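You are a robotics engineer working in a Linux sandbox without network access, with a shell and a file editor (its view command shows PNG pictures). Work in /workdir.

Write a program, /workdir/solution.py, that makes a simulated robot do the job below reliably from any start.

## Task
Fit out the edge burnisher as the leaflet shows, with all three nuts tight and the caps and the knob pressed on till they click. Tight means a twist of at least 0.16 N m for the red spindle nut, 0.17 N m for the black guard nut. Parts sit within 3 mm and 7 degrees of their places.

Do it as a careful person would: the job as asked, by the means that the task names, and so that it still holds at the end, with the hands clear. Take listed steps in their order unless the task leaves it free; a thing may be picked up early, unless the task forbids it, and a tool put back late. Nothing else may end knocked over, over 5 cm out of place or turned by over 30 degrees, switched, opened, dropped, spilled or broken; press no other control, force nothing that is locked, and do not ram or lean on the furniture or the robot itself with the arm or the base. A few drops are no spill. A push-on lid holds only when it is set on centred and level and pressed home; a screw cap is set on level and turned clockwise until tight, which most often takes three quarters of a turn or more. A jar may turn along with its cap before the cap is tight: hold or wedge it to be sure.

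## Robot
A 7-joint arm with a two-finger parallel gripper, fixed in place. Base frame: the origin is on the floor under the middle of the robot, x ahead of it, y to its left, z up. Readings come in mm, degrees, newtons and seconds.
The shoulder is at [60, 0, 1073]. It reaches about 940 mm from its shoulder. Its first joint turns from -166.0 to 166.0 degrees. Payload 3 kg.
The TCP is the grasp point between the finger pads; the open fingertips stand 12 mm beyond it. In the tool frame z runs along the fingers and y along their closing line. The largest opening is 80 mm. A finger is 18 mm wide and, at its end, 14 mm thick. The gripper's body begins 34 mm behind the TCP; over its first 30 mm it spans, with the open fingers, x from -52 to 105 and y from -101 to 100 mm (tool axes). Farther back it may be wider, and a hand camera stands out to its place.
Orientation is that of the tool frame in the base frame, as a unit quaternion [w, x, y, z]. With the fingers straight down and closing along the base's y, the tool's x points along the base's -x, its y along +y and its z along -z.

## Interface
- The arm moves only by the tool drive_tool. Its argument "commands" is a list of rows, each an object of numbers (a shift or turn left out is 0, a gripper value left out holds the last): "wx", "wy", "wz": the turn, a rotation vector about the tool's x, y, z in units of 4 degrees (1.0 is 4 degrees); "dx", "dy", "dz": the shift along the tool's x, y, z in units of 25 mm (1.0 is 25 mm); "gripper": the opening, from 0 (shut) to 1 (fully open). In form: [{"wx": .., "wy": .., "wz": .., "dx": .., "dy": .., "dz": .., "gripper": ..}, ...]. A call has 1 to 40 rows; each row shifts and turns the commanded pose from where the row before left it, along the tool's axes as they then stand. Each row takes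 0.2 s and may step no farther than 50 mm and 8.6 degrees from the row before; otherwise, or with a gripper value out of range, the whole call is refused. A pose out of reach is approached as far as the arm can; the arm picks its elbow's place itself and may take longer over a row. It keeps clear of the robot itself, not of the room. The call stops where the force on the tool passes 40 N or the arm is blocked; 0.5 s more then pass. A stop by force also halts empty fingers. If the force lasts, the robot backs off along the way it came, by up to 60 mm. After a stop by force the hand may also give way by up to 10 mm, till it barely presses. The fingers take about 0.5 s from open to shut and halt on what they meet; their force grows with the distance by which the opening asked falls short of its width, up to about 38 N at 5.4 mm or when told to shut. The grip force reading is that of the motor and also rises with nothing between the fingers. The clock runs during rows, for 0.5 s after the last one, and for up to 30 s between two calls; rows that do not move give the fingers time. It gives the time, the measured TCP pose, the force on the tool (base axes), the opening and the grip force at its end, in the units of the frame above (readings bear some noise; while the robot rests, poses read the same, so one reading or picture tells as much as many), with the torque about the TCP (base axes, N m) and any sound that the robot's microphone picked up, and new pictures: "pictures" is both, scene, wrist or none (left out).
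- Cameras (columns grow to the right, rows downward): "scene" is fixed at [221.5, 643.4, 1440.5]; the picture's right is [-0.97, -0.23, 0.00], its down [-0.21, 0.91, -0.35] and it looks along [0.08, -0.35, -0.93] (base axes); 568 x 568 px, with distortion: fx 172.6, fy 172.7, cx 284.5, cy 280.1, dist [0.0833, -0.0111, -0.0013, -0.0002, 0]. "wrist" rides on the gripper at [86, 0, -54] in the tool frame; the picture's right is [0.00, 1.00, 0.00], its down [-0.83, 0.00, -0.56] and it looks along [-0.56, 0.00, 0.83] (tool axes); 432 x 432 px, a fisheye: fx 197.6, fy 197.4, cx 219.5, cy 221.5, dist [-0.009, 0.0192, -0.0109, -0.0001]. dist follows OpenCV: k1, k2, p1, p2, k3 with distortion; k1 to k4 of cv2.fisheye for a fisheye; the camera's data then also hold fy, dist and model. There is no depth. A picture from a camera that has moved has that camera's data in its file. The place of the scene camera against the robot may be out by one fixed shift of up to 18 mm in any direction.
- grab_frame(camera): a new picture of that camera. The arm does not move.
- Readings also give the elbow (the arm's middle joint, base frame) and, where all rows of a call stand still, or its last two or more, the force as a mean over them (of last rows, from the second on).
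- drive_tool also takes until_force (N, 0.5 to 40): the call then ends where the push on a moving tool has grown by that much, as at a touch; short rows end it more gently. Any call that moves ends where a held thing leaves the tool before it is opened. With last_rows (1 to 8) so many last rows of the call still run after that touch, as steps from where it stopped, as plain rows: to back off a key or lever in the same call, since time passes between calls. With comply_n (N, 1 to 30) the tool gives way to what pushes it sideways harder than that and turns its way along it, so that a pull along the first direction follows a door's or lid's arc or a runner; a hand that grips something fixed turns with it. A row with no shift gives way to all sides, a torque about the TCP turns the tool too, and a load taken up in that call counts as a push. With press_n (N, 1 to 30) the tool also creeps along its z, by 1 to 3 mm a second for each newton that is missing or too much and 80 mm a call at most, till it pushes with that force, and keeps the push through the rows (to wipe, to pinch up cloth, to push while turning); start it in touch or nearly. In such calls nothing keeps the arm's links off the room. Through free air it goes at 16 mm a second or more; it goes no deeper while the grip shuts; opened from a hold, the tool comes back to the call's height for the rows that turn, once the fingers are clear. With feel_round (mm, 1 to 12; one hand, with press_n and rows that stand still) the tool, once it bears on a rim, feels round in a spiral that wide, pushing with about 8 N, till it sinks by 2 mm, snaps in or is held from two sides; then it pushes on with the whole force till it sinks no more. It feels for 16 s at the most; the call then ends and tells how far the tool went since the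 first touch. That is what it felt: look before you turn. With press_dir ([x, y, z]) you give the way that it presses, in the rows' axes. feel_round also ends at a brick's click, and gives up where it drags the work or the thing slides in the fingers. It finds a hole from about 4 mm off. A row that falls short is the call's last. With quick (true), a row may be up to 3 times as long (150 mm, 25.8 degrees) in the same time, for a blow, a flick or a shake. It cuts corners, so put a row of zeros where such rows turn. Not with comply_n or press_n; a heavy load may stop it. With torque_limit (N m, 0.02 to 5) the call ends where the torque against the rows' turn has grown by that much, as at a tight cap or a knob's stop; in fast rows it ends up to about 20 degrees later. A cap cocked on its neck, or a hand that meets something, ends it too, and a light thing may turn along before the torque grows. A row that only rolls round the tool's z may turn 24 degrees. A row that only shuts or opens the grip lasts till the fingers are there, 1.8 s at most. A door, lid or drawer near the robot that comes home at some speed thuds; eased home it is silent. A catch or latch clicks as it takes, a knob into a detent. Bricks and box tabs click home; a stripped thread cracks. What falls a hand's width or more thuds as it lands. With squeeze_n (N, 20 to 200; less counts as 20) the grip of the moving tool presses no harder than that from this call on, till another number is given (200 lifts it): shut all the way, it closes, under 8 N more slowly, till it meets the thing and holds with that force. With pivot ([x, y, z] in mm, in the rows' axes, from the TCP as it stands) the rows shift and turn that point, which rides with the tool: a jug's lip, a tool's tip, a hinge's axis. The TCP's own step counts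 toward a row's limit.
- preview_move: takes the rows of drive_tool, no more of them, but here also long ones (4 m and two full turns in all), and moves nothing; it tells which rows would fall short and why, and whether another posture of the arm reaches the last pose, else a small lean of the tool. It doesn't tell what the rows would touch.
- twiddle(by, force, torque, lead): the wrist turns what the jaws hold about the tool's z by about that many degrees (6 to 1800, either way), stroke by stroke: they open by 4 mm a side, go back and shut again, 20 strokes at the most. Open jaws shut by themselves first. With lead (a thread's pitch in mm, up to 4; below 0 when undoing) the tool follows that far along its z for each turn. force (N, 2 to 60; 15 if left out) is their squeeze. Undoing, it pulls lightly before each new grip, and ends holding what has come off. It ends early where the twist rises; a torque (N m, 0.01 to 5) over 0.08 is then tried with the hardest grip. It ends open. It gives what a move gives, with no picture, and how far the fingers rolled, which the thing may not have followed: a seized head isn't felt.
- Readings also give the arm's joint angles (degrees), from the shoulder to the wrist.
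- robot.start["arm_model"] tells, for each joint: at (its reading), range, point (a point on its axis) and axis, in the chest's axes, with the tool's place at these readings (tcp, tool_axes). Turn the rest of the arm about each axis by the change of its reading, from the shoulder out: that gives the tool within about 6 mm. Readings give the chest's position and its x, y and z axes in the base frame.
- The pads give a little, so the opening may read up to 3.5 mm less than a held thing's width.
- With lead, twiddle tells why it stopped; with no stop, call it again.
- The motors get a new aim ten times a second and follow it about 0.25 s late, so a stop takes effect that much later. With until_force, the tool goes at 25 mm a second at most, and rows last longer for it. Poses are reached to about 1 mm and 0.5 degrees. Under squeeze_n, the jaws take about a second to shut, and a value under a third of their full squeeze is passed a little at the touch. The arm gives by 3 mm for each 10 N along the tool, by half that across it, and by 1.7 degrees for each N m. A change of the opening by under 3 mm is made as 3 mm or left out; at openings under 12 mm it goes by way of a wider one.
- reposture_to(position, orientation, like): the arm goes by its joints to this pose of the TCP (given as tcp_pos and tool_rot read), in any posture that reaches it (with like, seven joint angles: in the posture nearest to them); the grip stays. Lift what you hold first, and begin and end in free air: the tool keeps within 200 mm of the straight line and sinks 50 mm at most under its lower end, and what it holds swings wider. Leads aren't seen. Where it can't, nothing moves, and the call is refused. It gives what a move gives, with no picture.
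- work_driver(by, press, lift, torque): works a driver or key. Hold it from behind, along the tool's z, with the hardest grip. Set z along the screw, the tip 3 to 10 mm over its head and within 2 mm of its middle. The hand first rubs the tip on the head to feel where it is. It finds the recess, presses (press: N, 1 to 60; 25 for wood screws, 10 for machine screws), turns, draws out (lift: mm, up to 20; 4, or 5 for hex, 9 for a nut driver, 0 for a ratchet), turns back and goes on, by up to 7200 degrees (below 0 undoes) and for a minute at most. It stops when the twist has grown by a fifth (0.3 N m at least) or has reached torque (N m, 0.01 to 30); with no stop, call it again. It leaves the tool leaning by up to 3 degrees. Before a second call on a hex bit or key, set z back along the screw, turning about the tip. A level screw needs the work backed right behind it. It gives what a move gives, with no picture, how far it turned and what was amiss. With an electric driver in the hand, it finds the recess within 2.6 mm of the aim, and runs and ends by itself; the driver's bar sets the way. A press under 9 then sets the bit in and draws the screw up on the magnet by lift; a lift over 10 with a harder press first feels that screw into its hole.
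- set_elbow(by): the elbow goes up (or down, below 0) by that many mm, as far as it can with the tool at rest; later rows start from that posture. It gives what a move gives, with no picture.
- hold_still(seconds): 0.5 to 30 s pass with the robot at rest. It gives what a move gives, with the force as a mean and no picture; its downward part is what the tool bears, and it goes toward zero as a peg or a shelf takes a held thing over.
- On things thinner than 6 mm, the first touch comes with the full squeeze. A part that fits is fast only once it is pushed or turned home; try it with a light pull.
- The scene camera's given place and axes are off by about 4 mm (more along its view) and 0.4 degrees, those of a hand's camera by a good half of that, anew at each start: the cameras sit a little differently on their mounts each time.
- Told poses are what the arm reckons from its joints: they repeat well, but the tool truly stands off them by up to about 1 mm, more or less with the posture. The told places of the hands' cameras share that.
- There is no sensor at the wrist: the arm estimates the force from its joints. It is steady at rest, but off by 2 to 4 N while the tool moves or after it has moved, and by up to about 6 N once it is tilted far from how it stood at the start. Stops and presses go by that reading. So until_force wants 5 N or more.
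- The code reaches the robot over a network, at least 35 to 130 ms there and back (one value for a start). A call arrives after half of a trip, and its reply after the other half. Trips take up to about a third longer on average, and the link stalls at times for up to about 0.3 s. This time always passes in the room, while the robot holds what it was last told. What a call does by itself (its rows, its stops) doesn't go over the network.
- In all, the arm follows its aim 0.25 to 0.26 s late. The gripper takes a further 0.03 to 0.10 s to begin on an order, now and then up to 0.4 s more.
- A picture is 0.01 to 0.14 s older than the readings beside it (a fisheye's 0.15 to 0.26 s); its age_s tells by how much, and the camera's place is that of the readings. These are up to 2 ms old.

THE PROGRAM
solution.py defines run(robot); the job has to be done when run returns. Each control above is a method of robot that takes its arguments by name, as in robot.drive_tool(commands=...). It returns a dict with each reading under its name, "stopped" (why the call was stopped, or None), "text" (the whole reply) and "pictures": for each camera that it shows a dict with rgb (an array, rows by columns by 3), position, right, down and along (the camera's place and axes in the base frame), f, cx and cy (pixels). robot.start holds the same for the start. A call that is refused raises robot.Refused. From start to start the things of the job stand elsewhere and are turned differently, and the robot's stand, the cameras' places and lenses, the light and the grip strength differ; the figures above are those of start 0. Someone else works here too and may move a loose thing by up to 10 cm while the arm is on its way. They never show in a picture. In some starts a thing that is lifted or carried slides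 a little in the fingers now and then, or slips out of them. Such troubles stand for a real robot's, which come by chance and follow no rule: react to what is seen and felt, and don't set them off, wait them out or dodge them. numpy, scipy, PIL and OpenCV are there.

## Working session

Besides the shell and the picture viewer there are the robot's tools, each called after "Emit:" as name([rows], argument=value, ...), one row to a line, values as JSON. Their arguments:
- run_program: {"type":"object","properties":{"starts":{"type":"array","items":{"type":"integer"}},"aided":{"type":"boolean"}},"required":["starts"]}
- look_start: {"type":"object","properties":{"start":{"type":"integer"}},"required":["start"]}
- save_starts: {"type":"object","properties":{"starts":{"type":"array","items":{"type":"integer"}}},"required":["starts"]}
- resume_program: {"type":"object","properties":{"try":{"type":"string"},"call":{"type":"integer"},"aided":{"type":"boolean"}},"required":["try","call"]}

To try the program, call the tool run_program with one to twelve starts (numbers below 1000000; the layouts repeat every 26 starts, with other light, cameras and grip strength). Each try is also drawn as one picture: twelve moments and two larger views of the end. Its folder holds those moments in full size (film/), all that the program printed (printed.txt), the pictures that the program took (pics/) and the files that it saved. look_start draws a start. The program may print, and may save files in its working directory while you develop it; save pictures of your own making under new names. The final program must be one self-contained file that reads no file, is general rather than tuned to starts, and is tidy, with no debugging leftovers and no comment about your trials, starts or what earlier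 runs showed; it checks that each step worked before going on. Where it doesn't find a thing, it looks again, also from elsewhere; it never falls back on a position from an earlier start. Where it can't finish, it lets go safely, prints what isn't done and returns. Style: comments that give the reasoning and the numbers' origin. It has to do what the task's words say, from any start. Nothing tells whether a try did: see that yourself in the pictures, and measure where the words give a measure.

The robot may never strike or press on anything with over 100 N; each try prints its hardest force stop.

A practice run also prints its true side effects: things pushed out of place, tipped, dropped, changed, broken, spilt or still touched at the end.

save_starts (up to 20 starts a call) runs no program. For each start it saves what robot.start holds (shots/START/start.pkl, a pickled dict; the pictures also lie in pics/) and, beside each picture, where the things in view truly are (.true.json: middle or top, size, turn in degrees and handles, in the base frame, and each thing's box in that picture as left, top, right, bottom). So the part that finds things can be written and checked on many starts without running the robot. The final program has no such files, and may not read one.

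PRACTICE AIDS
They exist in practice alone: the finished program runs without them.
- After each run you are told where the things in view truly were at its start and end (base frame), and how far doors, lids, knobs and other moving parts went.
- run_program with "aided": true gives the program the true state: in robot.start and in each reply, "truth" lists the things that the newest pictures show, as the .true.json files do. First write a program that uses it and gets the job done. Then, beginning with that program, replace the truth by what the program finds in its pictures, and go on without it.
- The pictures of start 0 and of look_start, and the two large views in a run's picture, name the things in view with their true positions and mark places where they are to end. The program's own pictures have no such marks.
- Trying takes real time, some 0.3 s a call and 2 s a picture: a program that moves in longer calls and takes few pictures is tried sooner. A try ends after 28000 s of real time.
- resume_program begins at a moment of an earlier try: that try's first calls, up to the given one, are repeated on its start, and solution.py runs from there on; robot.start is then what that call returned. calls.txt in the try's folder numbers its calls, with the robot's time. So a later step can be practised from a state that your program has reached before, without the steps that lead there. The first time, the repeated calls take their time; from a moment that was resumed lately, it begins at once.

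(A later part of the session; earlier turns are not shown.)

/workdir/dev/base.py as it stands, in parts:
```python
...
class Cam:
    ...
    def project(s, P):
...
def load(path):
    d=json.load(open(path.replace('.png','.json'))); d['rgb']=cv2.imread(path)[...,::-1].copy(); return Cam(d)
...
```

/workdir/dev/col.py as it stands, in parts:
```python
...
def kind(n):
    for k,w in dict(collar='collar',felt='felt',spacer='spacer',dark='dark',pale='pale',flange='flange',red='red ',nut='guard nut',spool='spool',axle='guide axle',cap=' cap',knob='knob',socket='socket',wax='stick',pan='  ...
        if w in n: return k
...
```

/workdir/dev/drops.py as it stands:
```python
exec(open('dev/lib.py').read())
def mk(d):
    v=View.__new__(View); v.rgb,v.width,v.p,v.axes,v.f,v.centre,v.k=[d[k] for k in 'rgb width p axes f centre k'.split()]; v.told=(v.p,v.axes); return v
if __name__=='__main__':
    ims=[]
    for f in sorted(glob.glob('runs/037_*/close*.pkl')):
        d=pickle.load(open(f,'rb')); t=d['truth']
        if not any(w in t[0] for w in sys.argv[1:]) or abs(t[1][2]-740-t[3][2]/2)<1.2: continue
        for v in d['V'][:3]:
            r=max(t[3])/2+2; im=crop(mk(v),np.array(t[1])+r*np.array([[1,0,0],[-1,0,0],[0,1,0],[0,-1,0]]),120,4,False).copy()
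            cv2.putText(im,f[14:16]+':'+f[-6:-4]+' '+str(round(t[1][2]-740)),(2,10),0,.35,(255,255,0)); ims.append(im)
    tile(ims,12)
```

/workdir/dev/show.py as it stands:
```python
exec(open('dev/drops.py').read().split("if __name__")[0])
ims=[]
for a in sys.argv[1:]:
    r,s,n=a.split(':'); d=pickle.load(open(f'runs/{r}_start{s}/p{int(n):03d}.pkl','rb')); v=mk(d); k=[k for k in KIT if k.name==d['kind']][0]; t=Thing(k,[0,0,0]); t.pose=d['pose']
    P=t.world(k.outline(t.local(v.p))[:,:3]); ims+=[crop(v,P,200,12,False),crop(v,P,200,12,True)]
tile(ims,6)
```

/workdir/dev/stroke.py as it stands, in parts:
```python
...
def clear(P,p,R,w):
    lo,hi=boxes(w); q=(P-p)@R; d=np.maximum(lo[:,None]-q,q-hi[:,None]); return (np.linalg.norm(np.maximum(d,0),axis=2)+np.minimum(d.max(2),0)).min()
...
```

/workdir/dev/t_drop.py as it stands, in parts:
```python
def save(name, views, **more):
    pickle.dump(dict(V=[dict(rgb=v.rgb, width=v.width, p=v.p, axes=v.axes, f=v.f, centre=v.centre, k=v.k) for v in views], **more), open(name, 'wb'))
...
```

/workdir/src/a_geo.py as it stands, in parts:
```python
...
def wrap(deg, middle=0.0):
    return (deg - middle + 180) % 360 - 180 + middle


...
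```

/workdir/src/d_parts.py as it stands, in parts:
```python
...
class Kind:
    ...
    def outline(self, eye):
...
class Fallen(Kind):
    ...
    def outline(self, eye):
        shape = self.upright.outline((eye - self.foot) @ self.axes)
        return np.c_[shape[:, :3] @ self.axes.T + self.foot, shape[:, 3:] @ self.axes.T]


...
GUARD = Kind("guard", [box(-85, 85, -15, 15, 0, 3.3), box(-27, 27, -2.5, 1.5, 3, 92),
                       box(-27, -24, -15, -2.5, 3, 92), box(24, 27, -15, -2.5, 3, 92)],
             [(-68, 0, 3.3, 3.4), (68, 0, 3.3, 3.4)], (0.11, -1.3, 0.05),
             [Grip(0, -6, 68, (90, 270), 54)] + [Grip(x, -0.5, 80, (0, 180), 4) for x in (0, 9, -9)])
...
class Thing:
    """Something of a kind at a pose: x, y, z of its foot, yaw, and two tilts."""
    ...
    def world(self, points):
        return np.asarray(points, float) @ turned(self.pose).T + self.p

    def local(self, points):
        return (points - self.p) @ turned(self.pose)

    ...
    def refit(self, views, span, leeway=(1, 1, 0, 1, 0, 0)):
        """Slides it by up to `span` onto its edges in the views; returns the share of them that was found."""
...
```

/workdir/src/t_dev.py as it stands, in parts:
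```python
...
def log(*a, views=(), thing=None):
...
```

Emit:
run_program(starts=[27,33,39,41,42,43,44,45,52,53,54,55], aided=true)

```text
start 27: the program ran to its end; ended at 1904 s after 897 calls; force stops 0; side effects: none; picture: runs/039_start27/film.png
truly, at the start (base frame, mm): steel drive collar middle [453.0, 457.0, 745.0], turned -9.0 degrees; white felt wheel middle [387.0, 357.0, 748.0], turned 62.0 degrees; brass wheel spacer middle [414.0, 635.0, 745.0], turned 96.0 degrees; dark wide-groove wheel middle [379.0, 559.0, 751.0], turned -151.0 degrees; pale three-groove wheel middle [428.0, 767.0, 751.0], turned -160.0 degrees; black top flange middle [645.0, 430.0, 744.0], turned 49.0 degrees; grey dust pan middle [528.0, 624.0, 757.0], turned -12.0 degrees; yellow guard middle [733.0, -17.0, 786.0], turned -127.0 degrees; steel guide axle middle [340.0, 275.0, 773.0], turned 93.0 degrees; white guide spool middle [603.0, -161.0, 756.0], turned 15.0 degrees; steel guide axle middle [471.0, -116.0, 773.0], turned -104.0 degrees; white guide spool middle [432.0, 50.0, 756.0], turned -121.0 degrees; brass wax socket middle [626.0, -76.0, 758.0], turned 126.0 degrees; orange wax stick middle [341.0, 77.0, 766.0], turned 45.0 degrees; red spindle nut middle [700.0, 577.0, 747.0], turned 95.0 degrees; blue axle cap middle [615.0, 47.0, 746.0], turned -43.0 degrees
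truly, at the end (base frame, mm): white felt wheel middle [553.0, 250.0, 818.0], turned 103.0 degrees; dark wide-groove wheel middle [553.0, 250.0, 847.0], turned 169.0 degrees; pale three-groove wheel middle [553.0, 250.0, 869.0], turned 30.0 degrees; black top flange middle [553.0, 251.0, 884.0], turned 30.0 degrees; grey dust pan middle [506.0, 250.0, 765.0], turned -90.0 degrees; yellow guard middle [603.0, 251.0, 846.0], turned -90.0 degrees; white guide spool middle [506.0, 325.0, 824.0], turned 65.0 degrees; white guide spool middle [506.0, 175.0, 824.0], turned -81.0 degrees; brass wax socket middle [550.0, 375.0, 798.0], turned 156.0 degrees; orange wax stick middle [550.0, 375.0, 810.0], turned 65.0 degrees; red spindle nut middle [553.0, 250.0, 897.0], turned -54.0 degrees; blue axle cap middle [506.0, 325.0, 847.0], turned 107.0 degrees; black guard nut middle [603.0, 318.0, 811.0], turned 122.0 degrees; blue axle cap middle [506.0, 175.0, 847.0], turned -158.0 degrees; black guard nut middle [603.0, 182.0, 811.0], turned -29.0 degrees; grey speed knob middle [550.0, 126.0, 809.0], turned 142.0 degrees

start 33: the program ran to its end; ended at 2297 s after 1103 calls; force stops 0; side effects: none; picture: runs/039_start33/film.png
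truly, at the start (base frame, mm): steel drive collar middle [462.0, 241.0, 745.0], turned 5.0 degrees; white felt wheel middle [40.0, 717.0, 748.0], turned 162.0 degrees; brass wheel spacer middle [179.0, 472.0, 745.0], turned -117.0 degrees; dark wide-groove wheel middle [450.0, 699.0, 751.0], turned -92.0 degrees; pale three-groove wheel middle [140.0, 697.0, 751.0], turned 169.0 degrees; black top flange middle [343.0, 726.0, 744.0], turned 94.0 degrees; grey dust pan middle [202.0, 553.0, 757.0], turned 42.0 degrees; yellow guard middle [690.0, 441.0, 786.0], turned 163.0 degrees; steel guide axle middle [600.0, 225.0, 780.0], turned -152.0 degrees; white guide spool middle [568.0, 143.0, 756.0], turned 77.0 degrees; steel guide axle middle [833.0, 317.0, 773.0], turned -15.0 degrees; white guide spool middle [502.0, 287.0, 756.0], turned -56.0 degrees; brass wax socket middle [257.0, 382.0, 758.0], turned -59.0 degrees; orange wax stick middle [691.0, 310.0, 766.0], turned -54.0 degrees; red spindle nut middle [567.0, 541.0, 747.0], turned 68.0 degrees; blue axle cap middle [770.0, 164.0, 746.0], turned 170.0 degrees
truly, at the end (base frame, mm): white felt wheel middle [462.0, 461.0, 818.0], turned 102.0 degrees; dark wide-groove wheel middle [462.0, 462.0, 847.0], turned -66.0 degrees; pale three-groove wheel middle [461.0, 462.0, 869.0], turned 134.0 degrees; black top flange middle [462.0, 462.0, 884.0], turned 74.0 degrees; grey dust pan middle [429.0, 428.0, 765.0], turned -45.0 degrees; yellow guard middle [498.0, 497.0, 846.0], turned -45.0 degrees; white guide spool middle [375.0, 482.0, 824.0], turned -4.0 degrees; white guide spool middle [482.0, 376.0, 824.0], turned 0.0 degrees; brass wax socket middle [372.0, 547.0, 798.0], turned -60.0 degrees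; orange wax stick middle [372.0, 547.0, 810.0], turned -21.0 degrees; red spindle nut middle [462.0, 462.0, 897.0], turned 102.0 degrees; blue axle cap middle [375.0, 482.0, 847.0], turned -120.0 degrees; black guard nut middle [449.0, 545.0, 811.0], turned 1.0 degrees; blue axle cap middle [482.0, 376.0, 847.0], turned 135.0 degrees; black guard nut middle [545.0, 449.0, 811.0], turned 41.0 degrees; grey speed knob middle [547.0, 372.0, 809.0], turned -56.0 degrees

start 39: the program ran to its end; ended at 2001 s after 1005 calls; force stops 0; side effects: none; picture: runs/039_start39/film.png
truly, at the start (base frame, mm): steel drive collar middle [393.0, 386.0, 745.0], turned -39.0 degrees; white felt wheel middle [395.0, 682.0, 748.0], turned -58.0 degrees; brass wheel spacer middle [344.0, 496.0, 745.0], turned 126.0 degrees; dark wide-groove wheel middle [103.0, 715.0, 751.0], turned -63.0 degrees; pale three-groove wheel middle [175.0, 828.0, 751.0], turned 128.0 degrees; black top flange middle [300.0, 536.0, 744.0], turned 50.0 degrees; grey dust pan middle [186.0, 601.0, 757.0], turned 179.0 degrees; yellow guard middle [820.0, 462.0, 786.0], turned -139.0 degrees; steel guide axle middle [780.0, 306.0, 773.0], turned 130.0 degrees; white guide spool middle [432.0, 345.0, 756.0], turned -107.0 degrees; steel guide axle middle [544.0, 332.0, 773.0], turned 173.0 degrees; white guide spool middle [643.0, 95.0, 756.0], turned -143.0 degrees; brass wax socket middle [578.0, 185.0, 758.0], turned -154.0 degrees; orange wax stick middle [649.0, 235.0, 766.0], turned -173.0 degrees; red spindle nut middle [320.0, 399.0, 747.0], turned 168.0 degrees; blue axle cap middle [674.0, 27.0, 746.0], turned -78.0 degrees
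truly, at the end (base frame, mm): white felt wheel middle [497.0, 497.0, 818.0], turned -78.0 degrees; dark wide-groove wheel middle [497.0, 497.0, 847.0], turned -107.0 degrees; pale three-groove wheel middle [497.0, 497.0, 869.0], turned 157.0 degrees; black top flange middle [497.0, 497.0, 884.0], turned -9.0 degrees; grey dust pan middle [464.0, 464.0, 765.0], turned -45.0 degrees; yellow guard middle [532.0, 532.0, 846.0], turned -45.0 degrees; white guide spool middle [517.0, 411.0, 824.0], turned -28.0 degrees; white guide spool middle [411.0, 517.0, 824.0], turned 146.0 degrees; brass wax socket middle [407.0, 582.0, 798.0], turned -114.0 degrees; orange wax stick middle [407.0, 582.0, 810.0], turned -132.0 degrees; red spindle nut middle [497.0, 497.0, 897.0], turned 168.0 degrees; blue axle cap middle [517.0, 411.0, 847.0], turned -43.0 degrees; black guard nut middle [484.0, 581.0, 811.0], turned 149.0 degrees; blue axle cap middle [411.0, 517.0, 847.0], turned -110.0 degrees; black guard nut middle [581.0, 484.0, 811.0], turned -87.0 degrees; grey speed knob middle [583.0, 407.0, 809.0], turned -53.0 degrees

start 41: the program ran to its end; ended at 1842 s after 881 calls; force stops 0; side effects: none; picture: runs/039_start41/film.png
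truly, at the start (base frame, mm): steel drive collar middle [169.0, 448.0, 745.0], turned 41.0 degrees; white felt wheel middle [414.0, 656.0, 748.0], turned 74.0 degrees; brass wheel spacer middle [364.0, 746.0, 745.0], turned 22.0 degrees; dark wide-groove wheel middle [111.0, 536.0, 751.0], turned 60.0 degrees; pale three-groove wheel middle [285.0, 792.0, 751.0], turned 167.0 degrees; black top flange middle [361.0, 260.0, 744.0], turned -31.0 degrees; grey dust pan middle [217.0, 691.0, 757.0], turned -45.0 degrees; yellow guard middle [824.0, 430.0, 786.0], turned -48.0 degrees; steel guide axle middle [733.0, 264.0, 773.0], turned -27.0 degrees; white guide spool middle [309.0, 288.0, 756.0], turned -92.0 degrees; steel guide axle middle [661.0, 303.0, 773.0], turned 33.0 degrees; white guide spool middle [513.0, 524.0, 756.0], turned 120.0 degrees; brass wax socket middle [609.0, 11.0, 758.0], turned -79.0 degrees; orange wax stick middle [677.0, 371.0, 766.0], turned 87.0 degrees; red spindle nut middle [244.0, 499.0, 747.0], turned -104.0 degrees; blue axle cap middle [482.0, 122.0, 746.0], turned -161.0 degrees
truly, at the end (base frame, mm): white felt wheel middle [426.0, 427.0, 818.0], turned 138.0 degrees; dark wide-groove wheel middle [426.0, 426.0, 847.0], turned 29.0 degrees; pale three-groove wheel middle [427.0, 427.0, 869.0], turned -140.0 degrees; black top flange middle [426.0, 426.0, 884.0], turned -12.0 degrees; grey dust pan middle [393.0, 394.0, 765.0], turned -45.0 degrees; yellow guard middle [461.0, 462.0, 846.0], turned 135.0 degrees; white guide spool middle [447.0, 340.0, 824.0], turned 48.0 degrees; white guide spool middle [340.0, 447.0, 824.0], turned -110.0 degrees; brass wax socket middle [336.0, 512.0, 798.0], turned -22.0 degrees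; orange wax stick middle [336.0, 512.0, 810.0], turned 117.0 degrees; red spindle nut middle [426.0, 426.0, 897.0], turned -139.0 degrees; blue axle cap middle [446.0, 340.0, 847.0], turned -135.0 degrees; black guard nut middle [510.0, 414.0, 811.0], turned 179.0 degrees; blue axle cap middle [340.0, 446.0, 847.0], turned -62.0 degrees; black guard nut middle [414.0, 510.0, 811.0], turned 77.0 degrees; grey speed knob middle [512.0, 337.0, 809.0], turned 15.0 degrees

start 42: the program ran to its end; ended at 2378 s after 1185 calls; force stops 0; side effects: none; picture: runs/039_start42/film.png
truly, at the start (base frame, mm): steel drive collar middle [223.0, 520.0, 745.0], turned -106.0 degrees; white felt wheel middle [4.0, 632.0, 748.0], turned -178.0 degrees; brass wheel spacer middle [308.0, 413.0, 745.0], turned 63.0 degrees; dark wide-groove wheel middle [106.0, 766.0, 751.0], turned -32.0 degrees; pale three-groove wheel middle [113.0, 654.0, 751.0], turned -166.0 degrees; black top flange middle [473.0, 635.0, 744.0], turned -76.0 degrees; grey dust pan middle [307.0, 764.0, 757.0], turned -139.0 degrees; yellow guard middle [767.0, 357.0, 786.0], turned -48.0 degrees; steel guide axle middle [609.0, 24.0, 773.0], turned 62.0 degrees; white guide spool middle [537.0, 610.0, 756.0], turned 116.0 degrees; steel guide axle middle [601.0, 540.0, 773.0], turned -66.0 degrees; white guide spool middle [683.0, 464.0, 756.0], turned -60.0 degrees; brass wax socket middle [587.0, 412.0, 758.0], turned 179.0 degrees; orange wax stick middle [437.0, 236.0, 766.0], turned -55.0 degrees; red spindle nut middle [416.0, 716.0, 747.0], turned 139.0 degrees; blue axle cap middle [588.0, 217.0, 746.0], turned 15.0 degrees
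truly, at the end (base frame, mm): white felt wheel middle [391.0, 532.0, 818.0], turned 129.0 degrees; dark wide-groove wheel middle [391.0, 533.0, 847.0], turned -95.0 degrees; pale three-groove wheel middle [391.0, 533.0, 869.0], turned 163.0 degrees; black top flange middle [391.0, 532.0, 884.0], turned -177.0 degrees; grey dust pan middle [358.0, 500.0, 765.0], turned -45.0 degrees; yellow guard middle [426.0, 569.0, 846.0], turned -45.0 degrees; white guide spool middle [411.0, 447.0, 824.0], turned 175.0 degrees; white guide spool middle [305.0, 553.0, 824.0], turned -75.0 degrees; brass wax socket middle [301.0, 618.0, 798.0], turned -108.0 degrees; orange wax stick middle [301.0, 618.0, 810.0], turned -15.0 degrees; red spindle nut middle [391.0, 532.0, 897.0], turned 21.0 degrees; blue axle cap middle [305.0, 552.0, 847.0], turned 75.0 degrees; black guard nut middle [474.0, 520.0, 811.0], turned -96.0 degrees; blue axle cap middle [411.0, 447.0, 847.0], turned 40.0 degrees; black guard nut middle [378.0, 616.0, 811.0], turned 136.0 degrees; grey speed knob middle [477.0, 443.0, 809.0], turned -161.0 degrees

start 43: the program ran to its end; ended at 1773 s after 898 calls; force stops 0; side effects: none; picture: runs/039_start43/film.png
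truly, at the start (base frame, mm): steel drive collar middle [400.0, 313.0, 745.0], turned -54.0 degrees; white felt wheel middle [505.0, 614.0, 748.0], turned 118.0 degrees; brass wheel spacer middle [272.0, 385.0, 745.0], turned 29.0 degrees; dark wide-groove wheel middle [121.0, 577.0, 751.0], turned 18.0 degrees; pale three-groove wheel middle [361.0, 379.0, 751.0], turned -18.0 degrees; black top flange middle [667.0, 490.0, 744.0], turned -175.0 degrees; grey dust pan middle [342.0, 728.0, 757.0], turned -107.0 degrees; yellow guard middle [708.0, 380.0, 786.0], turned -107.0 degrees; steel guide axle middle [638.0, 448.0, 773.0], turned -123.0 degrees; white guide spool middle [941.0, 85.0, 756.0], turned 96.0 degrees; steel guide axle middle [801.0, 242.0, 773.0], turned 174.0 degrees; white guide spool middle [456.0, 220.0, 756.0], turned -74.0 degrees; brass wax socket middle [311.0, 314.0, 758.0], turned -77.0 degrees; orange wax stick middle [764.0, 287.0, 766.0], turned 114.0 degrees; red spindle nut middle [263.0, 465.0, 747.0], turned 97.0 degrees; black guard nut middle [766.0, 85.0, 747.0], turned 79.0 degrees
truly, at the end (base frame, mm): white felt wheel middle [497.0, 426.0, 818.0], turned 116.0 degrees; dark wide-groove wheel middle [497.0, 426.0, 847.0], turned -22.0 degrees; pale three-groove wheel middle [497.0, 426.0, 869.0], turned -171.0 degrees; black top flange middle [497.0, 427.0, 884.0], turned 175.0 degrees; grey dust pan middle [464.0, 394.0, 765.0], turned -45.0 degrees; yellow guard middle [533.0, 462.0, 846.0], turned -45.0 degrees; white guide spool middle [411.0, 447.0, 824.0], turned 26.0 degrees; white guide spool middle [517.0, 340.0, 824.0], turned -13.0 degrees; brass wax socket middle [407.0, 512.0, 798.0], turned -68.0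 degrees; orange wax stick middle [407.0, 513.0, 810.0], turned 154.0 degrees; red spindle nut middle [497.0, 426.0, 897.0], turned 49.0 degrees; blue axle cap middle [517.0, 340.0, 847.0], turned 78.0 degrees; black guard nut middle [484.0, 510.0, 811.0], turned 111.0 degrees; blue axle cap middle [411.0, 447.0, 847.0], turned -81.0 degrees; black guard nut middle [581.0, 414.0, 811.0], turned 66.0 degrees; grey speed knob middle [583.0, 337.0, 809.0], turned 115.0 degrees

start 44: the program ran to its end; ended at 1570 s after 849 calls; force stops 0; side effects: none; picture: runs/039_start44/film.png
truly, at the start (base frame, mm): steel drive collar middle [242.0, 455.0, 745.0], turned 67.0 degrees; white felt wheel middle [50.0, 571.0, 748.0], turned -113.0 degrees; brass wheel spacer middle [292.0, 337.0, 745.0], turned 71.0 degrees; dark wide-groove wheel middle [346.0, 606.0, 751.0], turned -60.0 degrees; pale three-groove wheel middle [133.0, 487.0, 751.0], turned 98.0 degrees; black top flange middle [369.0, 195.0, 744.0], turned 53.0 degrees; grey dust pan middle [209.0, 657.0, 757.0], turned -154.0 degrees; yellow guard middle [544.0, 98.0, 786.0], turned 154.0 degrees; steel guide axle middle [481.0, 217.0, 773.0], turned -177.0 degrees; white guide spool middle [484.0, 539.0, 756.0], turned 126.0 degrees; steel guide axle middle [750.0, -42.0, 773.0], turned 169.0 degrees; white guide spool middle [300.0, 275.0, 756.0], turned -164.0 degrees; brass wax socket middle [665.0, 403.0, 758.0], turned -16.0 degrees; orange wax stick middle [763.0, 168.0, 766.0], turned 172.0 degrees; red spindle nut middle [466.0, 590.0, 747.0], turned 32.0 degrees; blue axle cap middle [819.0, 76.0, 746.0], turned 2.0 degrees
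truly, at the end (base frame, mm): steel drive collar middle [440.0, 401.0, 805.0], turned 17.0 degrees; white felt wheel middle [50.0, 571.0, 748.0], turned -113.0 degrees; brass wheel spacer middle [292.0, 337.0, 745.0], turned 71.0 degrees; dark wide-groove wheel middle [346.0, 606.0, 751.0], turned -60.0 degrees; pale three-groove wheel middle [133.0, 487.0, 751.0], turned 98.0 degrees; black top flange middle [369.0, 195.0, 744.0], turned 53.0 degrees; grey dust pan middle [429.0, 358.0, 761.0], turned 135.0 degrees; yellow guard middle [544.0, 98.0, 786.0], turned 154.0 degrees; steel guide axle middle [481.0, 217.0, 773.0], turned -177.0 degrees; white guide spool middle [484.0, 539.0, 756.0], turned 126.0 degrees; steel guide axle middle [750.0, -42.0, 773.0], turned 169.0 degrees; white guide spool middle [700.0, 64.0, 756.0], turned 146.0 degrees; brass wax socket middle [665.0, 403.0, 758.0], turned -16.0 degrees; orange wax stick middle [763.0, 168.0, 766.0], turned 172.0 degrees; red spindle nut middle [466.0, 590.0, 747.0], turned 32.0 degrees; blue axle cap middle [819.0, 76.0, 746.0], turned 2.0 degrees
Stopped: the drive collar is not seen on its seat. Not done: drive collar, felt wheel, spacer, dark wheel, pale wheel, top flange, spindle nut, guard, guard nut, guard nut, guide axle, guide axle, guide spool, guide spool, axle cap, axle cap, speed knob, wax socket, wax stick

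start 45: the program ran to its end; ended at 1988 s after 978 calls; force stops 0; side effects: none; picture: runs/039_start45/film.png
truly, at the start (base frame, mm): steel drive collar middle [42.0, 663.0, 745.0], turned -179.0 degrees; white felt wheel middle [89.0, 558.0, 748.0], turned 53.0 degrees; brass wheel spacer middle [135.0, 615.0, 745.0], turned -40.0 degrees; dark wide-groove wheel middle [474.0, 581.0, 751.0], turned -81.0 degrees; pale three-groove wheel middle [35.0, 793.0, 751.0], turned -11.0 degrees; black top flange middle [166.0, 470.0, 744.0], turned 81.0 degrees; grey dust pan middle [190.0, 700.0, 757.0], turned 92.0 degrees; yellow guard middle [590.0, 357.0, 786.0], turned -38.0 degrees; steel guide axle middle [689.0, 432.0, 773.0], turned 148.0 degrees; white guide spool middle [516.0, 251.0, 756.0], turned -129.0 degrees; steel guide axle middle [707.0, 367.0, 773.0], turned 0.0 degrees; white guide spool middle [532.0, 74.0, 756.0], turned -110.0 degrees; brass wax socket middle [285.0, 417.0, 758.0], turned -124.0 degrees; orange wax stick middle [326.0, 352.0, 766.0], turned 29.0 degrees; red spindle nut middle [223.0, 404.0, 747.0], turned -129.0 degrees; black guard nut middle [303.0, 285.0, 747.0], turned 20.0 degrees
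truly, at the end (base frame, mm): white felt wheel middle [356.0, 497.0, 818.0], turned 49.0 degrees; dark wide-groove wheel middle [355.0, 497.0, 847.0], turned -21.0 degrees; pale three-groove wheel middle [356.0, 497.0, 869.0], turned -62.0 degrees; black top flange middle [356.0, 497.0, 884.0], turned 120.0 degrees; grey dust pan middle [323.0, 464.0, 765.0], turned -45.0 degrees; yellow guard middle [391.0, 533.0, 846.0], turned -45.0 degrees; white guide spool middle [269.0, 517.0, 824.0], turned -50.0 degrees; white guide spool middle [376.0, 411.0, 824.0], turned -2.0 degrees; brass wax socket middle [266.0, 583.0, 798.0], turned -64.0 degrees; orange wax stick middle [265.0, 583.0, 810.0], turned 59.0 degrees; red spindle nut middle [356.0, 497.0, 897.0], turned -55.0 degrees; blue axle cap middle [376.0, 411.0, 847.0], turned 155.0 degrees; black guard nut middle [439.0, 484.0, 811.0], turned -84.0 degrees; blue axle cap middle [270.0, 517.0, 847.0], turned -156.0 degrees; black guard nut middle [343.0, 581.0, 811.0], turned 179.0 degrees; grey speed knob middle [441.0, 407.0, 809.0], turned -104.0 degrees

start 52: the program ran to its end; ended at 1983 s after 1019 calls; force stops 0; side effects: none; picture: runs/039_start52/film.png
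truly, at the start (base frame, mm): steel drive collar middle [521.0, 209.0, 745.0], turned -31.0 degrees; white felt wheel middle [315.0, 477.0, 748.0], turned 31.0 degrees; brass wheel spacer middle [150.0, 783.0, 745.0], turned -28.0 degrees; dark wide-groove wheel middle [400.0, 409.0, 751.0], turned 95.0 degrees; pale three-groove wheel middle [213.0, 500.0, 751.0], turned -117.0 degrees; black top flange middle [380.0, 313.0, 744.0], turned 64.0 degrees; grey dust pan middle [442.0, 687.0, 757.0], turned -47.0 degrees; yellow guard middle [776.0, 376.0, 786.0], turned -41.0 degrees; steel guide axle middle [867.0, 169.0, 773.0], turned -64.0 degrees; white guide spool middle [634.0, 589.0, 756.0], turned -153.0 degrees; steel guide axle middle [642.0, 18.0, 773.0], turned -50.0 degrees; white guide spool middle [595.0, 252.0, 756.0], turned -173.0 degrees; brass wax socket middle [708.0, 20.0, 758.0], turned 76.0 degrees; orange wax stick middle [672.0, 188.0, 766.0], turned 105.0 degrees; red spindle nut middle [300.0, 573.0, 747.0], turned 13.0 degrees; blue axle cap middle [410.0, 276.0, 746.0], turned 175.0 degrees
truly, at the end (base frame, mm): white felt wheel middle [532.0, 462.0, 818.0], turned 47.0 degrees; dark wide-groove wheel middle [532.0, 462.0, 847.0], turned 106.0 degrees; pale three-groove wheel middle [532.0, 461.0, 869.0], turned -147.0 degrees; black top flange middle [533.0, 462.0, 884.0], turned 65.0 degrees; grey dust pan middle [500.0, 429.0, 765.0], turned -45.0 degrees; yellow guard middle [568.0, 497.0, 846.0], turned -45.0 degrees; white guide spool middle [446.0, 482.0, 824.0], turned -3.0 degrees; white guide spool middle [552.0, 375.0, 824.0], turned -115.0 degrees; brass wax socket middle [443.0, 547.0, 798.0], turned 136.0 degrees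; orange wax stick middle [443.0, 546.0, 810.0], turned 145.0 degrees; red spindle nut middle [532.0, 462.0, 897.0], turned -16.0 degrees; blue axle cap middle [552.0, 376.0, 847.0], turned 175.0 degrees; black guard nut middle [520.0, 545.0, 811.0], turned 116.0 degrees; blue axle cap middle [446.0, 482.0, 847.0], turned 165.0 degrees; black guard nut middle [616.0, 449.0, 811.0], turned 129.0 degrees; grey speed knob middle [618.0, 372.0, 809.0], turned -99.0 degrees

start 53: the program ran to its end; ended at 1800 s after 889 calls; force stops 0; side effects: none; picture: runs/039_start53/film.png
truly, at the start (base frame, mm): steel drive collar middle [453.0, 457.0, 745.0], turned -10.0 degrees; white felt wheel middle [387.0, 356.0, 748.0], turned 62.0 degrees; brass wheel spacer middle [414.0, 635.0, 745.0], turned 96.0 degrees; dark wide-groove wheel middle [379.0, 559.0, 751.0], turned -151.0 degrees; pale three-groove wheel middle [429.0, 767.0, 751.0], turned -160.0 degrees; black top flange middle [645.0, 429.0, 744.0], turned 49.0 degrees; grey dust pan middle [528.0, 624.0, 757.0], turned -12.0 degrees; yellow guard middle [733.0, -18.0, 786.0], turned -127.0 degrees; steel guide axle middle [340.0, 274.0, 773.0], turned 93.0 degrees; white guide spool middle [603.0, -161.0, 756.0], turned 15.0 degrees; steel guide axle middle [471.0, -116.0, 773.0], turned -104.0 degrees; white guide spool middle [432.0, 50.0, 756.0], turned -121.0 degrees; brass wax socket middle [626.0, -77.0, 758.0], turned 126.0 degrees; orange wax stick middle [341.0, 77.0, 766.0], turned 45.0 degrees; red spindle nut middle [700.0, 577.0, 747.0], turned 95.0 degrees; black guard nut middle [737.0, 164.0, 747.0], turned -7.0 degrees
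truly, at the end (base frame, mm): white felt wheel middle [553.0, 250.0, 818.0], turned 102.0 degrees; dark wide-groove wheel middle [553.0, 250.0, 847.0], turned 171.0 degrees; pale three-groove wheel middle [553.0, 250.0, 869.0], turned 30.0 degrees; black top flange middle [553.0, 250.0, 884.0], turned 30.0 degrees; grey dust pan middle [506.0, 250.0, 765.0], turned -90.0 degrees; yellow guard middle [603.0, 250.0, 846.0], turned -90.0 degrees; white guide spool middle [506.0, 325.0, 824.0], turned 65.0 degrees; white guide spool middle [506.0, 174.0, 824.0], turned -81.0 degrees; brass wax socket middle [550.0, 374.0, 798.0], turned 156.0 degrees; orange wax stick middle [550.0, 375.0, 810.0], turned 65.0 degrees; red spindle nut middle [553.0, 250.0, 897.0], turned -53.0 degrees; blue axle cap middle [506.0, 325.0, 847.0], turned 107.0 degrees; black guard nut middle [603.0, 318.0, 811.0], turned 168.0 degrees; blue axle cap middle [506.0, 175.0, 847.0], turned -158.0 degrees; black guard nut middle [603.0, 182.0, 811.0], turned -50.0 degrees; grey speed knob middle [550.0, 126.0, 809.0], turned 136.0 degrees

start 54: the program ran to its end; ended at 1951 s after 980 calls; force stops 0; side effects: none; picture: runs/039_start54/film.png
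truly, at the start (base frame, mm): steel drive collar middle [345.0, -49.0, 745.0], turned -72.0 degrees; white felt wheel middle [379.0, 338.0, 748.0], turned 145.0 degrees; brass wheel spacer middle [380.0, 28.0, 745.0], turned 26.0 degrees; dark wide-groove wheel middle [340.0, 452.0, 751.0], turned 45.0 degrees; pale three-groove wheel middle [366.0, 582.0, 751.0], turned 147.0 degrees; black top flange middle [613.0, 277.0, 744.0], turned 82.0 degrees; grey dust pan middle [498.0, 423.0, 757.0], turned 153.0 degrees; yellow guard middle [609.0, -163.0, 786.0], turned 52.0 degrees; steel guide axle middle [680.0, 52.0, 773.0], turned -15.0 degrees; white guide spool middle [482.0, -456.0, 756.0], turned 6.0 degrees; steel guide axle middle [304.0, 96.0, 773.0], turned -74.0 degrees; white guide spool middle [540.0, -383.0, 756.0], turned 11.0 degrees; brass wax socket middle [329.0, 169.0, 758.0], turned -31.0 degrees; orange wax stick middle [292.0, -327.0, 766.0], turned 13.0 degrees; red spindle nut middle [385.0, 127.0, 747.0], turned -43.0 degrees; blue axle cap middle [396.0, -102.0, 746.0], turned -82.0 degrees
truly, at the end (base frame, mm): white felt wheel middle [503.0, 100.0, 818.0], turned 108.0 degrees; dark wide-groove wheel middle [503.0, 100.0, 847.0], turned 3.0 degrees; pale three-groove wheel middle [503.0, 100.0, 869.0], turned 96.0 degrees; black top flange middle [503.0, 100.0, 884.0], turned 142.0 degrees; grey dust pan middle [456.0, 99.0, 765.0], turned -90.0 degrees; yellow guard middle [553.0, 100.0, 846.0], turned -90.0 degrees; white guide spool middle [456.0, 175.0, 824.0], turned 85.0 degrees; white guide spool middle [456.0, 25.0, 824.0], turned 91.0 degrees; brass wax socket middle [500.0, 224.0, 798.0], turned -21.0 degrees;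 orange wax stick middle [500.0, 225.0, 810.0], turned 93.0 degrees; red spindle nut middle [503.0, 100.0, 897.0], turned -151.0 degrees; blue axle cap middle [456.0, 175.0, 847.0], turned -22.0 degrees; black guard nut middle [553.0, 168.0, 811.0], turned 79.0 degrees; blue axle cap middle [456.0, 25.0, 847.0], turned -2.0 degrees; black guard nut middle [553.0, 32.0, 811.0], turned 87.0 degrees; grey speed knob middle [500.0, -24.0, 809.0], turned 121.0 degrees

start 55: the program ran to its end; ended at 2778 s after 1331 calls; force stops 0; side effects: none; picture: runs/039_start55/film.png
truly, at the start (base frame, mm): steel drive collar middle [780.0, 244.0, 745.0], turned 113.0 degrees; white felt wheel middle [468.0, 534.0, 748.0], turned -145.0 degrees; brass wheel spacer middle [536.0, 182.0, 745.0], turned -119.0 degrees; dark wide-groove wheel middle [523.0, 262.0, 751.0], turned 145.0 degrees; pale three-groove wheel middle [723.0, 569.0, 751.0], turned -154.0 degrees; black top flange middle [528.0, 352.0, 744.0], turned -40.0 degrees; grey dust pan middle [702.0, 400.0, 757.0], turned 96.0 degrees; yellow guard middle [847.0, -294.0, 786.0], turned 107.0 degrees; steel guide axle middle [607.0, -342.0, 773.0], turned -95.0 degrees; white guide spool middle [451.0, 77.0, 756.0], turned 9.0 degrees; steel guide axle middle [757.0, 135.0, 773.0], turned 42.0 degrees; white guide spool middle [489.0, -82.0, 756.0], turned 174.0 degrees; brass wax socket middle [445.0, -297.0, 758.0], turned -11.0 degrees; orange wax stick middle [791.0, 12.0, 766.0], turned -102.0 degrees; red spindle nut middle [549.0, 415.0, 747.0], turned 33.0 degrees; blue axle cap middle [506.0, 41.0, 746.0], turned 152.0 degrees
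truly, at the end (base frame, mm): white felt wheel middle [653.0, 100.0, 818.0], turned 165.0 degrees; dark wide-groove wheel middle [653.0, 100.0, 847.0], turned -107.0 degrees; pale three-groove wheel middle [653.0, 100.0, 869.0], turned -30.0 degrees; black top flange middle [653.0, 100.0, 884.0], turned -70.0 degrees; grey dust pan middle [606.0, 100.0, 765.0], turned -90.0 degrees; yellow guard middle [704.0, 100.0, 846.0], turned -90.0 degrees; white guide spool middle [606.0, 175.0, 824.0], turned -110.0 degrees; white guide spool middle [606.0, 25.0, 824.0], turned -126.0 degrees; brass wax socket middle [650.0, 224.0, 798.0], turned 48.0 degrees; orange wax stick middle [651.0, 225.0, 810.0], turned 34.0 degrees; red spindle nut middle [653.0, 100.0, 897.0], turned 26.0 degrees; blue axle cap middle [606.0, 25.0, 847.0], turned -178.0 degrees; black guard nut middle [703.0, 32.0, 811.0], turned 173.0 degrees; blue axle cap middle [606.0, 175.0, 847.0], turned 168.0 degrees; black guard nut middle [703.0, 168.0, 811.0], turned -33.0 degrees; grey speed knob middle [650.0, -24.0, 809.0], turned 50.0 degrees
```

```bash
cd /workdir && head -42 runs/039_start44/log.txt | cut -c1-190; echo; grep -A9 "== guard$" runs/039_start41/log.txt | cut -c1-170
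```

```text
0 c0  == dust pan
75 c51  found 21 mount [0.94 0.03 -2.42 -0.12 0.23 -0.21]
110 c54 p000 look guide spool share 0.92 colour 1.05 moved [-0.35 0.01 0 0 0 0] ERR [-0.2 0.4 -0.1]
115 c58 p001 near 0.67 0.36 ERR [-0.2 0.4 -0.1]
121 c61 p002 grip 0.66 z 740.43 w 26.00 lean 0 score 15.67 18.50 ERR [0.8 0.3 0.3]
122 c63  NEW white guide spool [701 64 840] [26 25 32] tcp [300 275 792]
135 c67  set True [700.34 64.05 740.43]
147 c74 p003 look speed knob share 0.42 colour 0.37 moved [-0.17 -0.63 0 0 0 0]
151 c78 p004 near 0.01 2.08
151 c78  TROUBLE dust pan: the speed knob has been moved at [340.57 244.6 813.99] [84.93 -0.04] [22.4 7.2 16.5 160.4 -8.6 12.9 -37.7]
151 c78  == dust pan
203 c116  new dust pan 0 False [208.63 657.31 740 205.59 0 0]
203 c116  new speed knob 0 True [376.23 326.18 740 -45.03 0 0]
240 c121 p005 closer 1 [((0.4), 0, 0), ((0.32), 1, 180), ((0.32), 1, 186), ((0.32), 2, 0)]
240 c121  resurvey 
255 c124 p006 look speed knob share 0.29 colour 0.34 moved [-0.41 -0.36 0 0 0 0]
260 c128 p007 near 0.25 0.27
265 c131 p008 grip 0.27 z 740.17 w 26.80 lean -12 score 16.26 18.50
278 c135  set True [65.33 672.98 740.17]
285 c140 p009 look dust pan share 0.74 colour 0.30 moved [-0.05 -0.28 0 0.14 0 0] ERR [-0.4 0 0]
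289 c144 p010 near 0.69 0.15 ERR [-0.4 0 0]
295 c147 p011 grip 0.63 z 739.62 w 23.50 lean 12 score 18.50 10.64 ERR [-0.4 0 -0.4]
296 c149  STOPPED drive_tool stopped in row 6: the held thing left the tool; the commanded pose is now the measured one
296 c149  heard: thud
298 c149  TROUBLE dust pan: stopped in row 6: the held thing left the tool at [189.3 694.2 956.6] [-244.37 12.01] [69.6 42.6 17 72.4 -18.3 77.4 -26.5]
298 c149  == dust pan
298 c150  NEW grey dust pan [260 626 756] [80 103 34] tcp [189 694 957]
345 c182  new dust pan 0 False [260.64 625.56 740 -11.84 0 0]
345 c182  resurvey 
365 c185 p012 look dust pan share 0.51 colour 0.94 moved [-0.53 0.61 0 0.26 0 0] ERR [0.1 0.2 1]
370 c189 p013 near 0.47 0.11 ERR [0.1 0.2 1]
376 c192 p014 grip 0.43 z 739.88 w 23.50 lean 0 score 18.50 16.24 ERR [0.2 0.2 0.9]
377 c194  NEW grey dust pan [379 308 946] [80 103 34] tcp [252 583 789]
381 c195  NEW grey dust pan [370 300 774] [80 103 34] tcp [348 277 954]
383 c196 p015 check 0.27  moved [-0.14 0 -0.14 0.02 -0.01 -0.24] w 23.50 ERR [0.4 -0 1.3]
383 c196  deck [0 0 0] 0.00
394 c202  slid True [0.18 -72.4 -53.58] F [-1.7 -0.1 0.5]
396 c203  TROUBLE dust pan: the pan does not go in at [339.53 269.15 772.44] [44.83 0.52] [54.2 17.4 -6.9 155.3 14.2 8.2 -11.1]
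396 c203  == dust pan
398 c206  NEW grey dust pan [191 631 945] [80 103 34] tcp [339 269 788]
402 c207  NEW grey dust pan [192 630 781] [80 103 34] tcp [161 600 954]
408 c208  set True [192.57 630.73 739.87]

726 c329  == guard
726 c329  route [-8.88 5.19] [49.3 561.68 936.9 34.22 -0.08] [28.67 837.39 868.3 13.62 -38]
735 c334 p047 look guard share 0.63 colour 0.53 moved [-1.14 0.52 0 -0.11 0 0] ERR [0.1 0.1 0]
735 c334  route [-9.26 0] [28.68 837.35 868.27 13.63 -38.06] [29.46 882.81 853.3 12.73 -38]
741 c338 p048 near 0.63 0.26 ERR [0.1 0.1 0]
746 c341 p049 grip 0.65 z 740.27 w 53.90 lean -38 score 15.92 18.05 ERR [-0.1 -0.3 0.3]
747 c342  route [-4.33 16.12] [29.46 882.81 848.3 12.63 -37.99] [49.01 606.68 914.03 175.96 -37.93]
747 c343  NEW yellow guard [477 477 994] [170 30 92] tcp [828 434 849]
758 c346  NEW yellow guard [462 462 876] [170 30 92] tcp [458 458 1040]
761 c347 p050 check 0.72  moved [0.05 -0.04 0.32 0.46 0.39 -0.02] w 53.90 ERR [-0.3 0.5 0.2]
```

View /workdir/runs/039_start44/film.png

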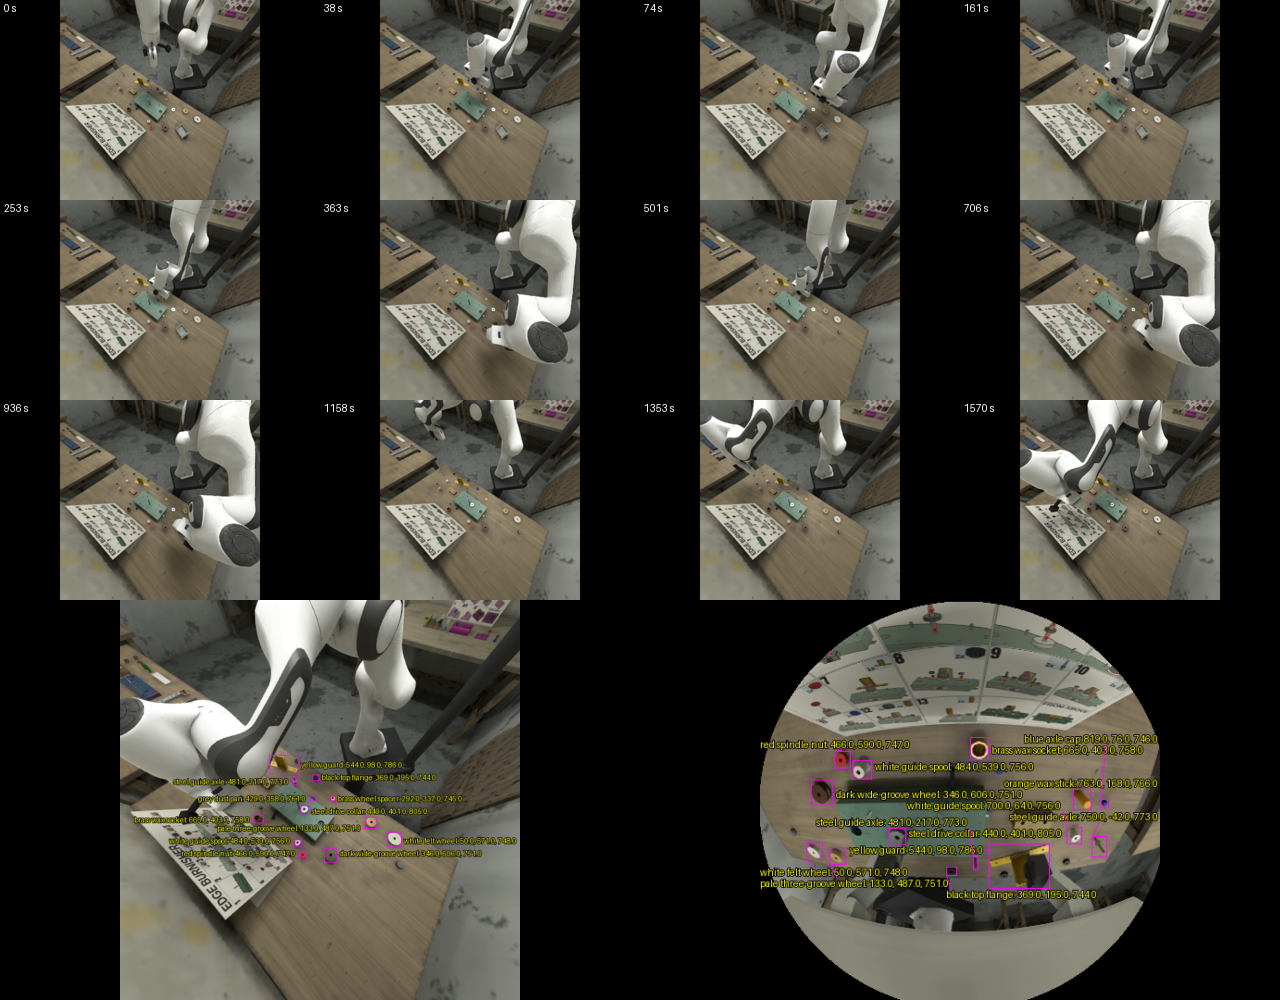

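```bash
cd /workdir && tail -n +43 runs/039_start44/log.txt | grep -E "slid|pushed|TROUBLE|deck|height|aim|down|felt|burnish" | cut -c1-110 | head -40; dev/py dev/show.py 039:44:9 039:44:12 039:44:13 039:44:15 039:41:47 039:41:48 039:41:50 039:41:51 039:42:$(grep -A9 "== guard$" runs/039_start42/log.txt | grep -m1 -o "p0.. check" | cut -c2-4)
```

```text
496 c256  deck [0 0 0] 0.00
505 c261  slid True [-0.08 -85.18 -52.44] F [-0.3 -1.1 1.3]
506 c262  TROUBLE dust pan: the pan does not go in at [339.82 269.15 772.62] [45.02 0.31] [46.5 17 -1.7 155.8 
612 c319  deck [0 0 0] 0.00
624 c327  slid True [0.51 -87.15 -52.07] F [-1 1 -1.7]
625 c328  TROUBLE dust pan: the pan does not go in at [340.31 270.14 773.55] [44.9 0.28] [43.2 17 0.4 155.6 -2
727 c383  deck [0 0 0] 0.00
736 c388  slid True [-0.02 -86.37 -51.68] F [-1 -2 0.6]
738 c389  TROUBLE dust pan: the pan does not go in at [340.02 269.32 772.95] [44.99 0.2] [46.6 17.1 -1.8 155.8
841 c446  deck [0 0 0] 0.00
852 c453  slid True [-0.43 -86.19 -51.83] F [0 -1.4 -1.1]
854 c454  TROUBLE dust pan: the pan does not go in at [339.59 269.2 773.75] [44.97 0.38] [42.9 16.8 0.6 155.9 
957 c509  deck [0 0 0] 0.00
970 c517  slid False [0.09 -63.03 -51.94] F [-0.6 -2.1 1]
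978 c521  pushed True 23.49 lean 0
979 c522  pushed True 23.56 lean 0
1002 c536  TROUBLE drive collar: stopped in row 13: the held thing left the tool at [463.1 391 949.1] [84.73 0
1082 c580 p040 height 0.00 0.00 1.91 ERR [22.2 -9.5 -0.2]
1082 c580  TROUBLE drive collar: the drive collar is not seen on its seat at [801.7 -170.78 809.91] [-107.64 -
1173 c629 p042 height 0.00 0.00 1.91 ERR [22.2 -9.5 -0.2]
1173 c629  TROUBLE drive collar: the drive collar is not seen on its seat at [801.82 -169.92 810] [-107.93 -0.
1253 c674 p044 height 0.00 0.00 1.52 ERR [22.2 -9.5 -0.2]
1253 c674  TROUBLE drive collar: the drive collar is not seen on its seat at [645.39 419.35 869.76] [-135.11 -
1335 c719 p046 height 0.00 0.00 2.28 ERR [22.2 -9.5 -0.2]
1335 c719  TROUBLE drive collar: the drive collar is not seen on its seat at [571.98 304.75 840.15] [69.65 -0.
1403 c758 p048 height 0.00 0.00 1.95 ERR [22.2 -9.5 -0.2]
1403 c758  TROUBLE drive collar: the drive collar is not seen on its seat at [642.58 422.36 869.97] [-135.11 -
1485 c801 p050 height 0.00 0.00 1.91 ERR [22.2 -9.5 -0.2]
1485 c801  TROUBLE drive collar: the drive collar is not seen on its seat at [736.94 -278.46 810.15] [45 -0.02
1566 c846 p052 height 0.00 0.00 1.90 ERR [22.2 -9.5 -0.2]
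1566 c846  TROUBLE drive collar: the drive collar is not seen on its seat at [643.98 420.75 869.85] [-135.5 -0
```

View /tmp/a.png

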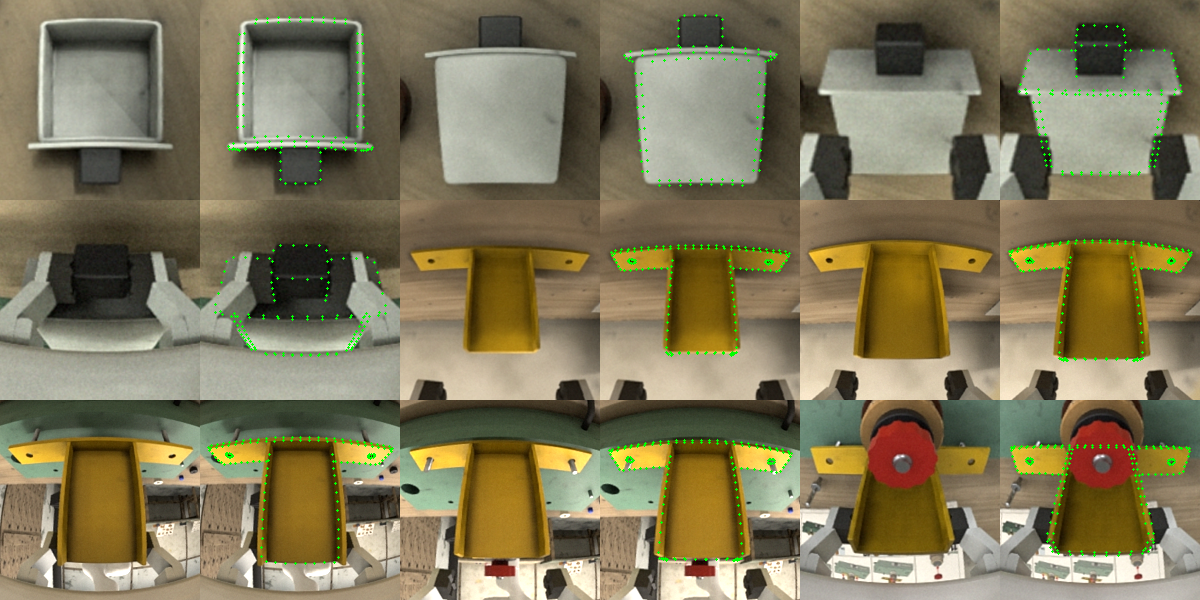

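```bash
cd /workdir && cat > dev/gdir.py <<'E'
exec(open('dev/drops.py').read().split("if __name__")[0])
np.set_printoptions(precision=2,suppress=True,linewidth=200)
def npts(t,V): return sum(v.clear(v.project(t.world(t.kind.outline(t.local(v.p))[:,:3]))).sum() for v in V)
R=[]
for lg in sorted(glob.glob('runs/03[3-9]_*/log.txt')):
    for l in open(lg):
        if ' look guard share' in l:
            n=int(l.split()[2][1:]); D=[pickle.load(open(lg[:-7]+f'p{n+i:03d}.pkl','rb')) for i in range(3)]
            if D[2]['tag']!='grip': continue
            tr=[t for t in D[0]['truth'] if 'yellow' in t[0]]
            if not tr or abs(tr[0][1][2]-786)>2: continue
            pose=D[2]['pose'].copy(); wrong=abs(wrap(pose[3]-tr[0][2]))>90; pose[3]+=180*wrong; row=[]
            if wrong: print('WRONG',lg)
            for d in D:
                V=[mk(d)]; r=[]
                for turn in (0,180):
                    t=Thing(GUARD,pose[:3],pose[3]+turn); r+=[t.refit(V,3),npts(t,V)]
                row.append(r)
            R.append(row)
R=np.array(R); print(len(R)); np.save('/tmp/gdir.npy',R)
for i in range(3):
    a,n,b,m=R[:,i].T; print(i,'share',np.sort(a-b)[:6])
    for lam in (.15,.25,.35): print('   lam',lam,np.sort((a-lam)*n-(b-lam)*m)[:8])
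E
dev/py dev/gdir.py
```

```text
WRONG runs/039_start41/log.txt
51
0 share [-0.    0.02  0.02  0.02  0.04  0.07]
   lam 0.15 [-0.22  0.82  1.66  7.12  7.33  7.84  7.9   9.67]
   lam 0.25 [ 2.18  3.22  3.66  9.52  9.93 10.24 10.5  11.32]
   lam 0.35 [ 4.58  5.62  5.66  8.72  9.65 11.59 11.8  11.92]
1 share [-0.03  0.06  0.07  0.08  0.1   0.1 ]
   lam 0.15 [-4.54 13.97 14.77 16.21 16.22 16.56 17.46 18.1 ]
   lam 0.25 [-3.34 13.77 14.22 16.17 16.36 16.62 18.1  18.51]
   lam 0.35 [-2.14 12.22 12.77 14.62 16.16 17.3  18.1  18.37]
2 share [0.02 0.05 0.06 0.06 0.07 0.07]
   lam 0.15 [ 3.5   5.97  6.47  8.63  8.8   8.88  8.95 10.03]
   lam 0.25 [ 5.3   7.07  7.47  8.63  8.9   8.97  9.88 10.45]
   lam 0.35 [ 7.1   7.27  8.17  8.47  8.63  9.   10.05 10.88]
```

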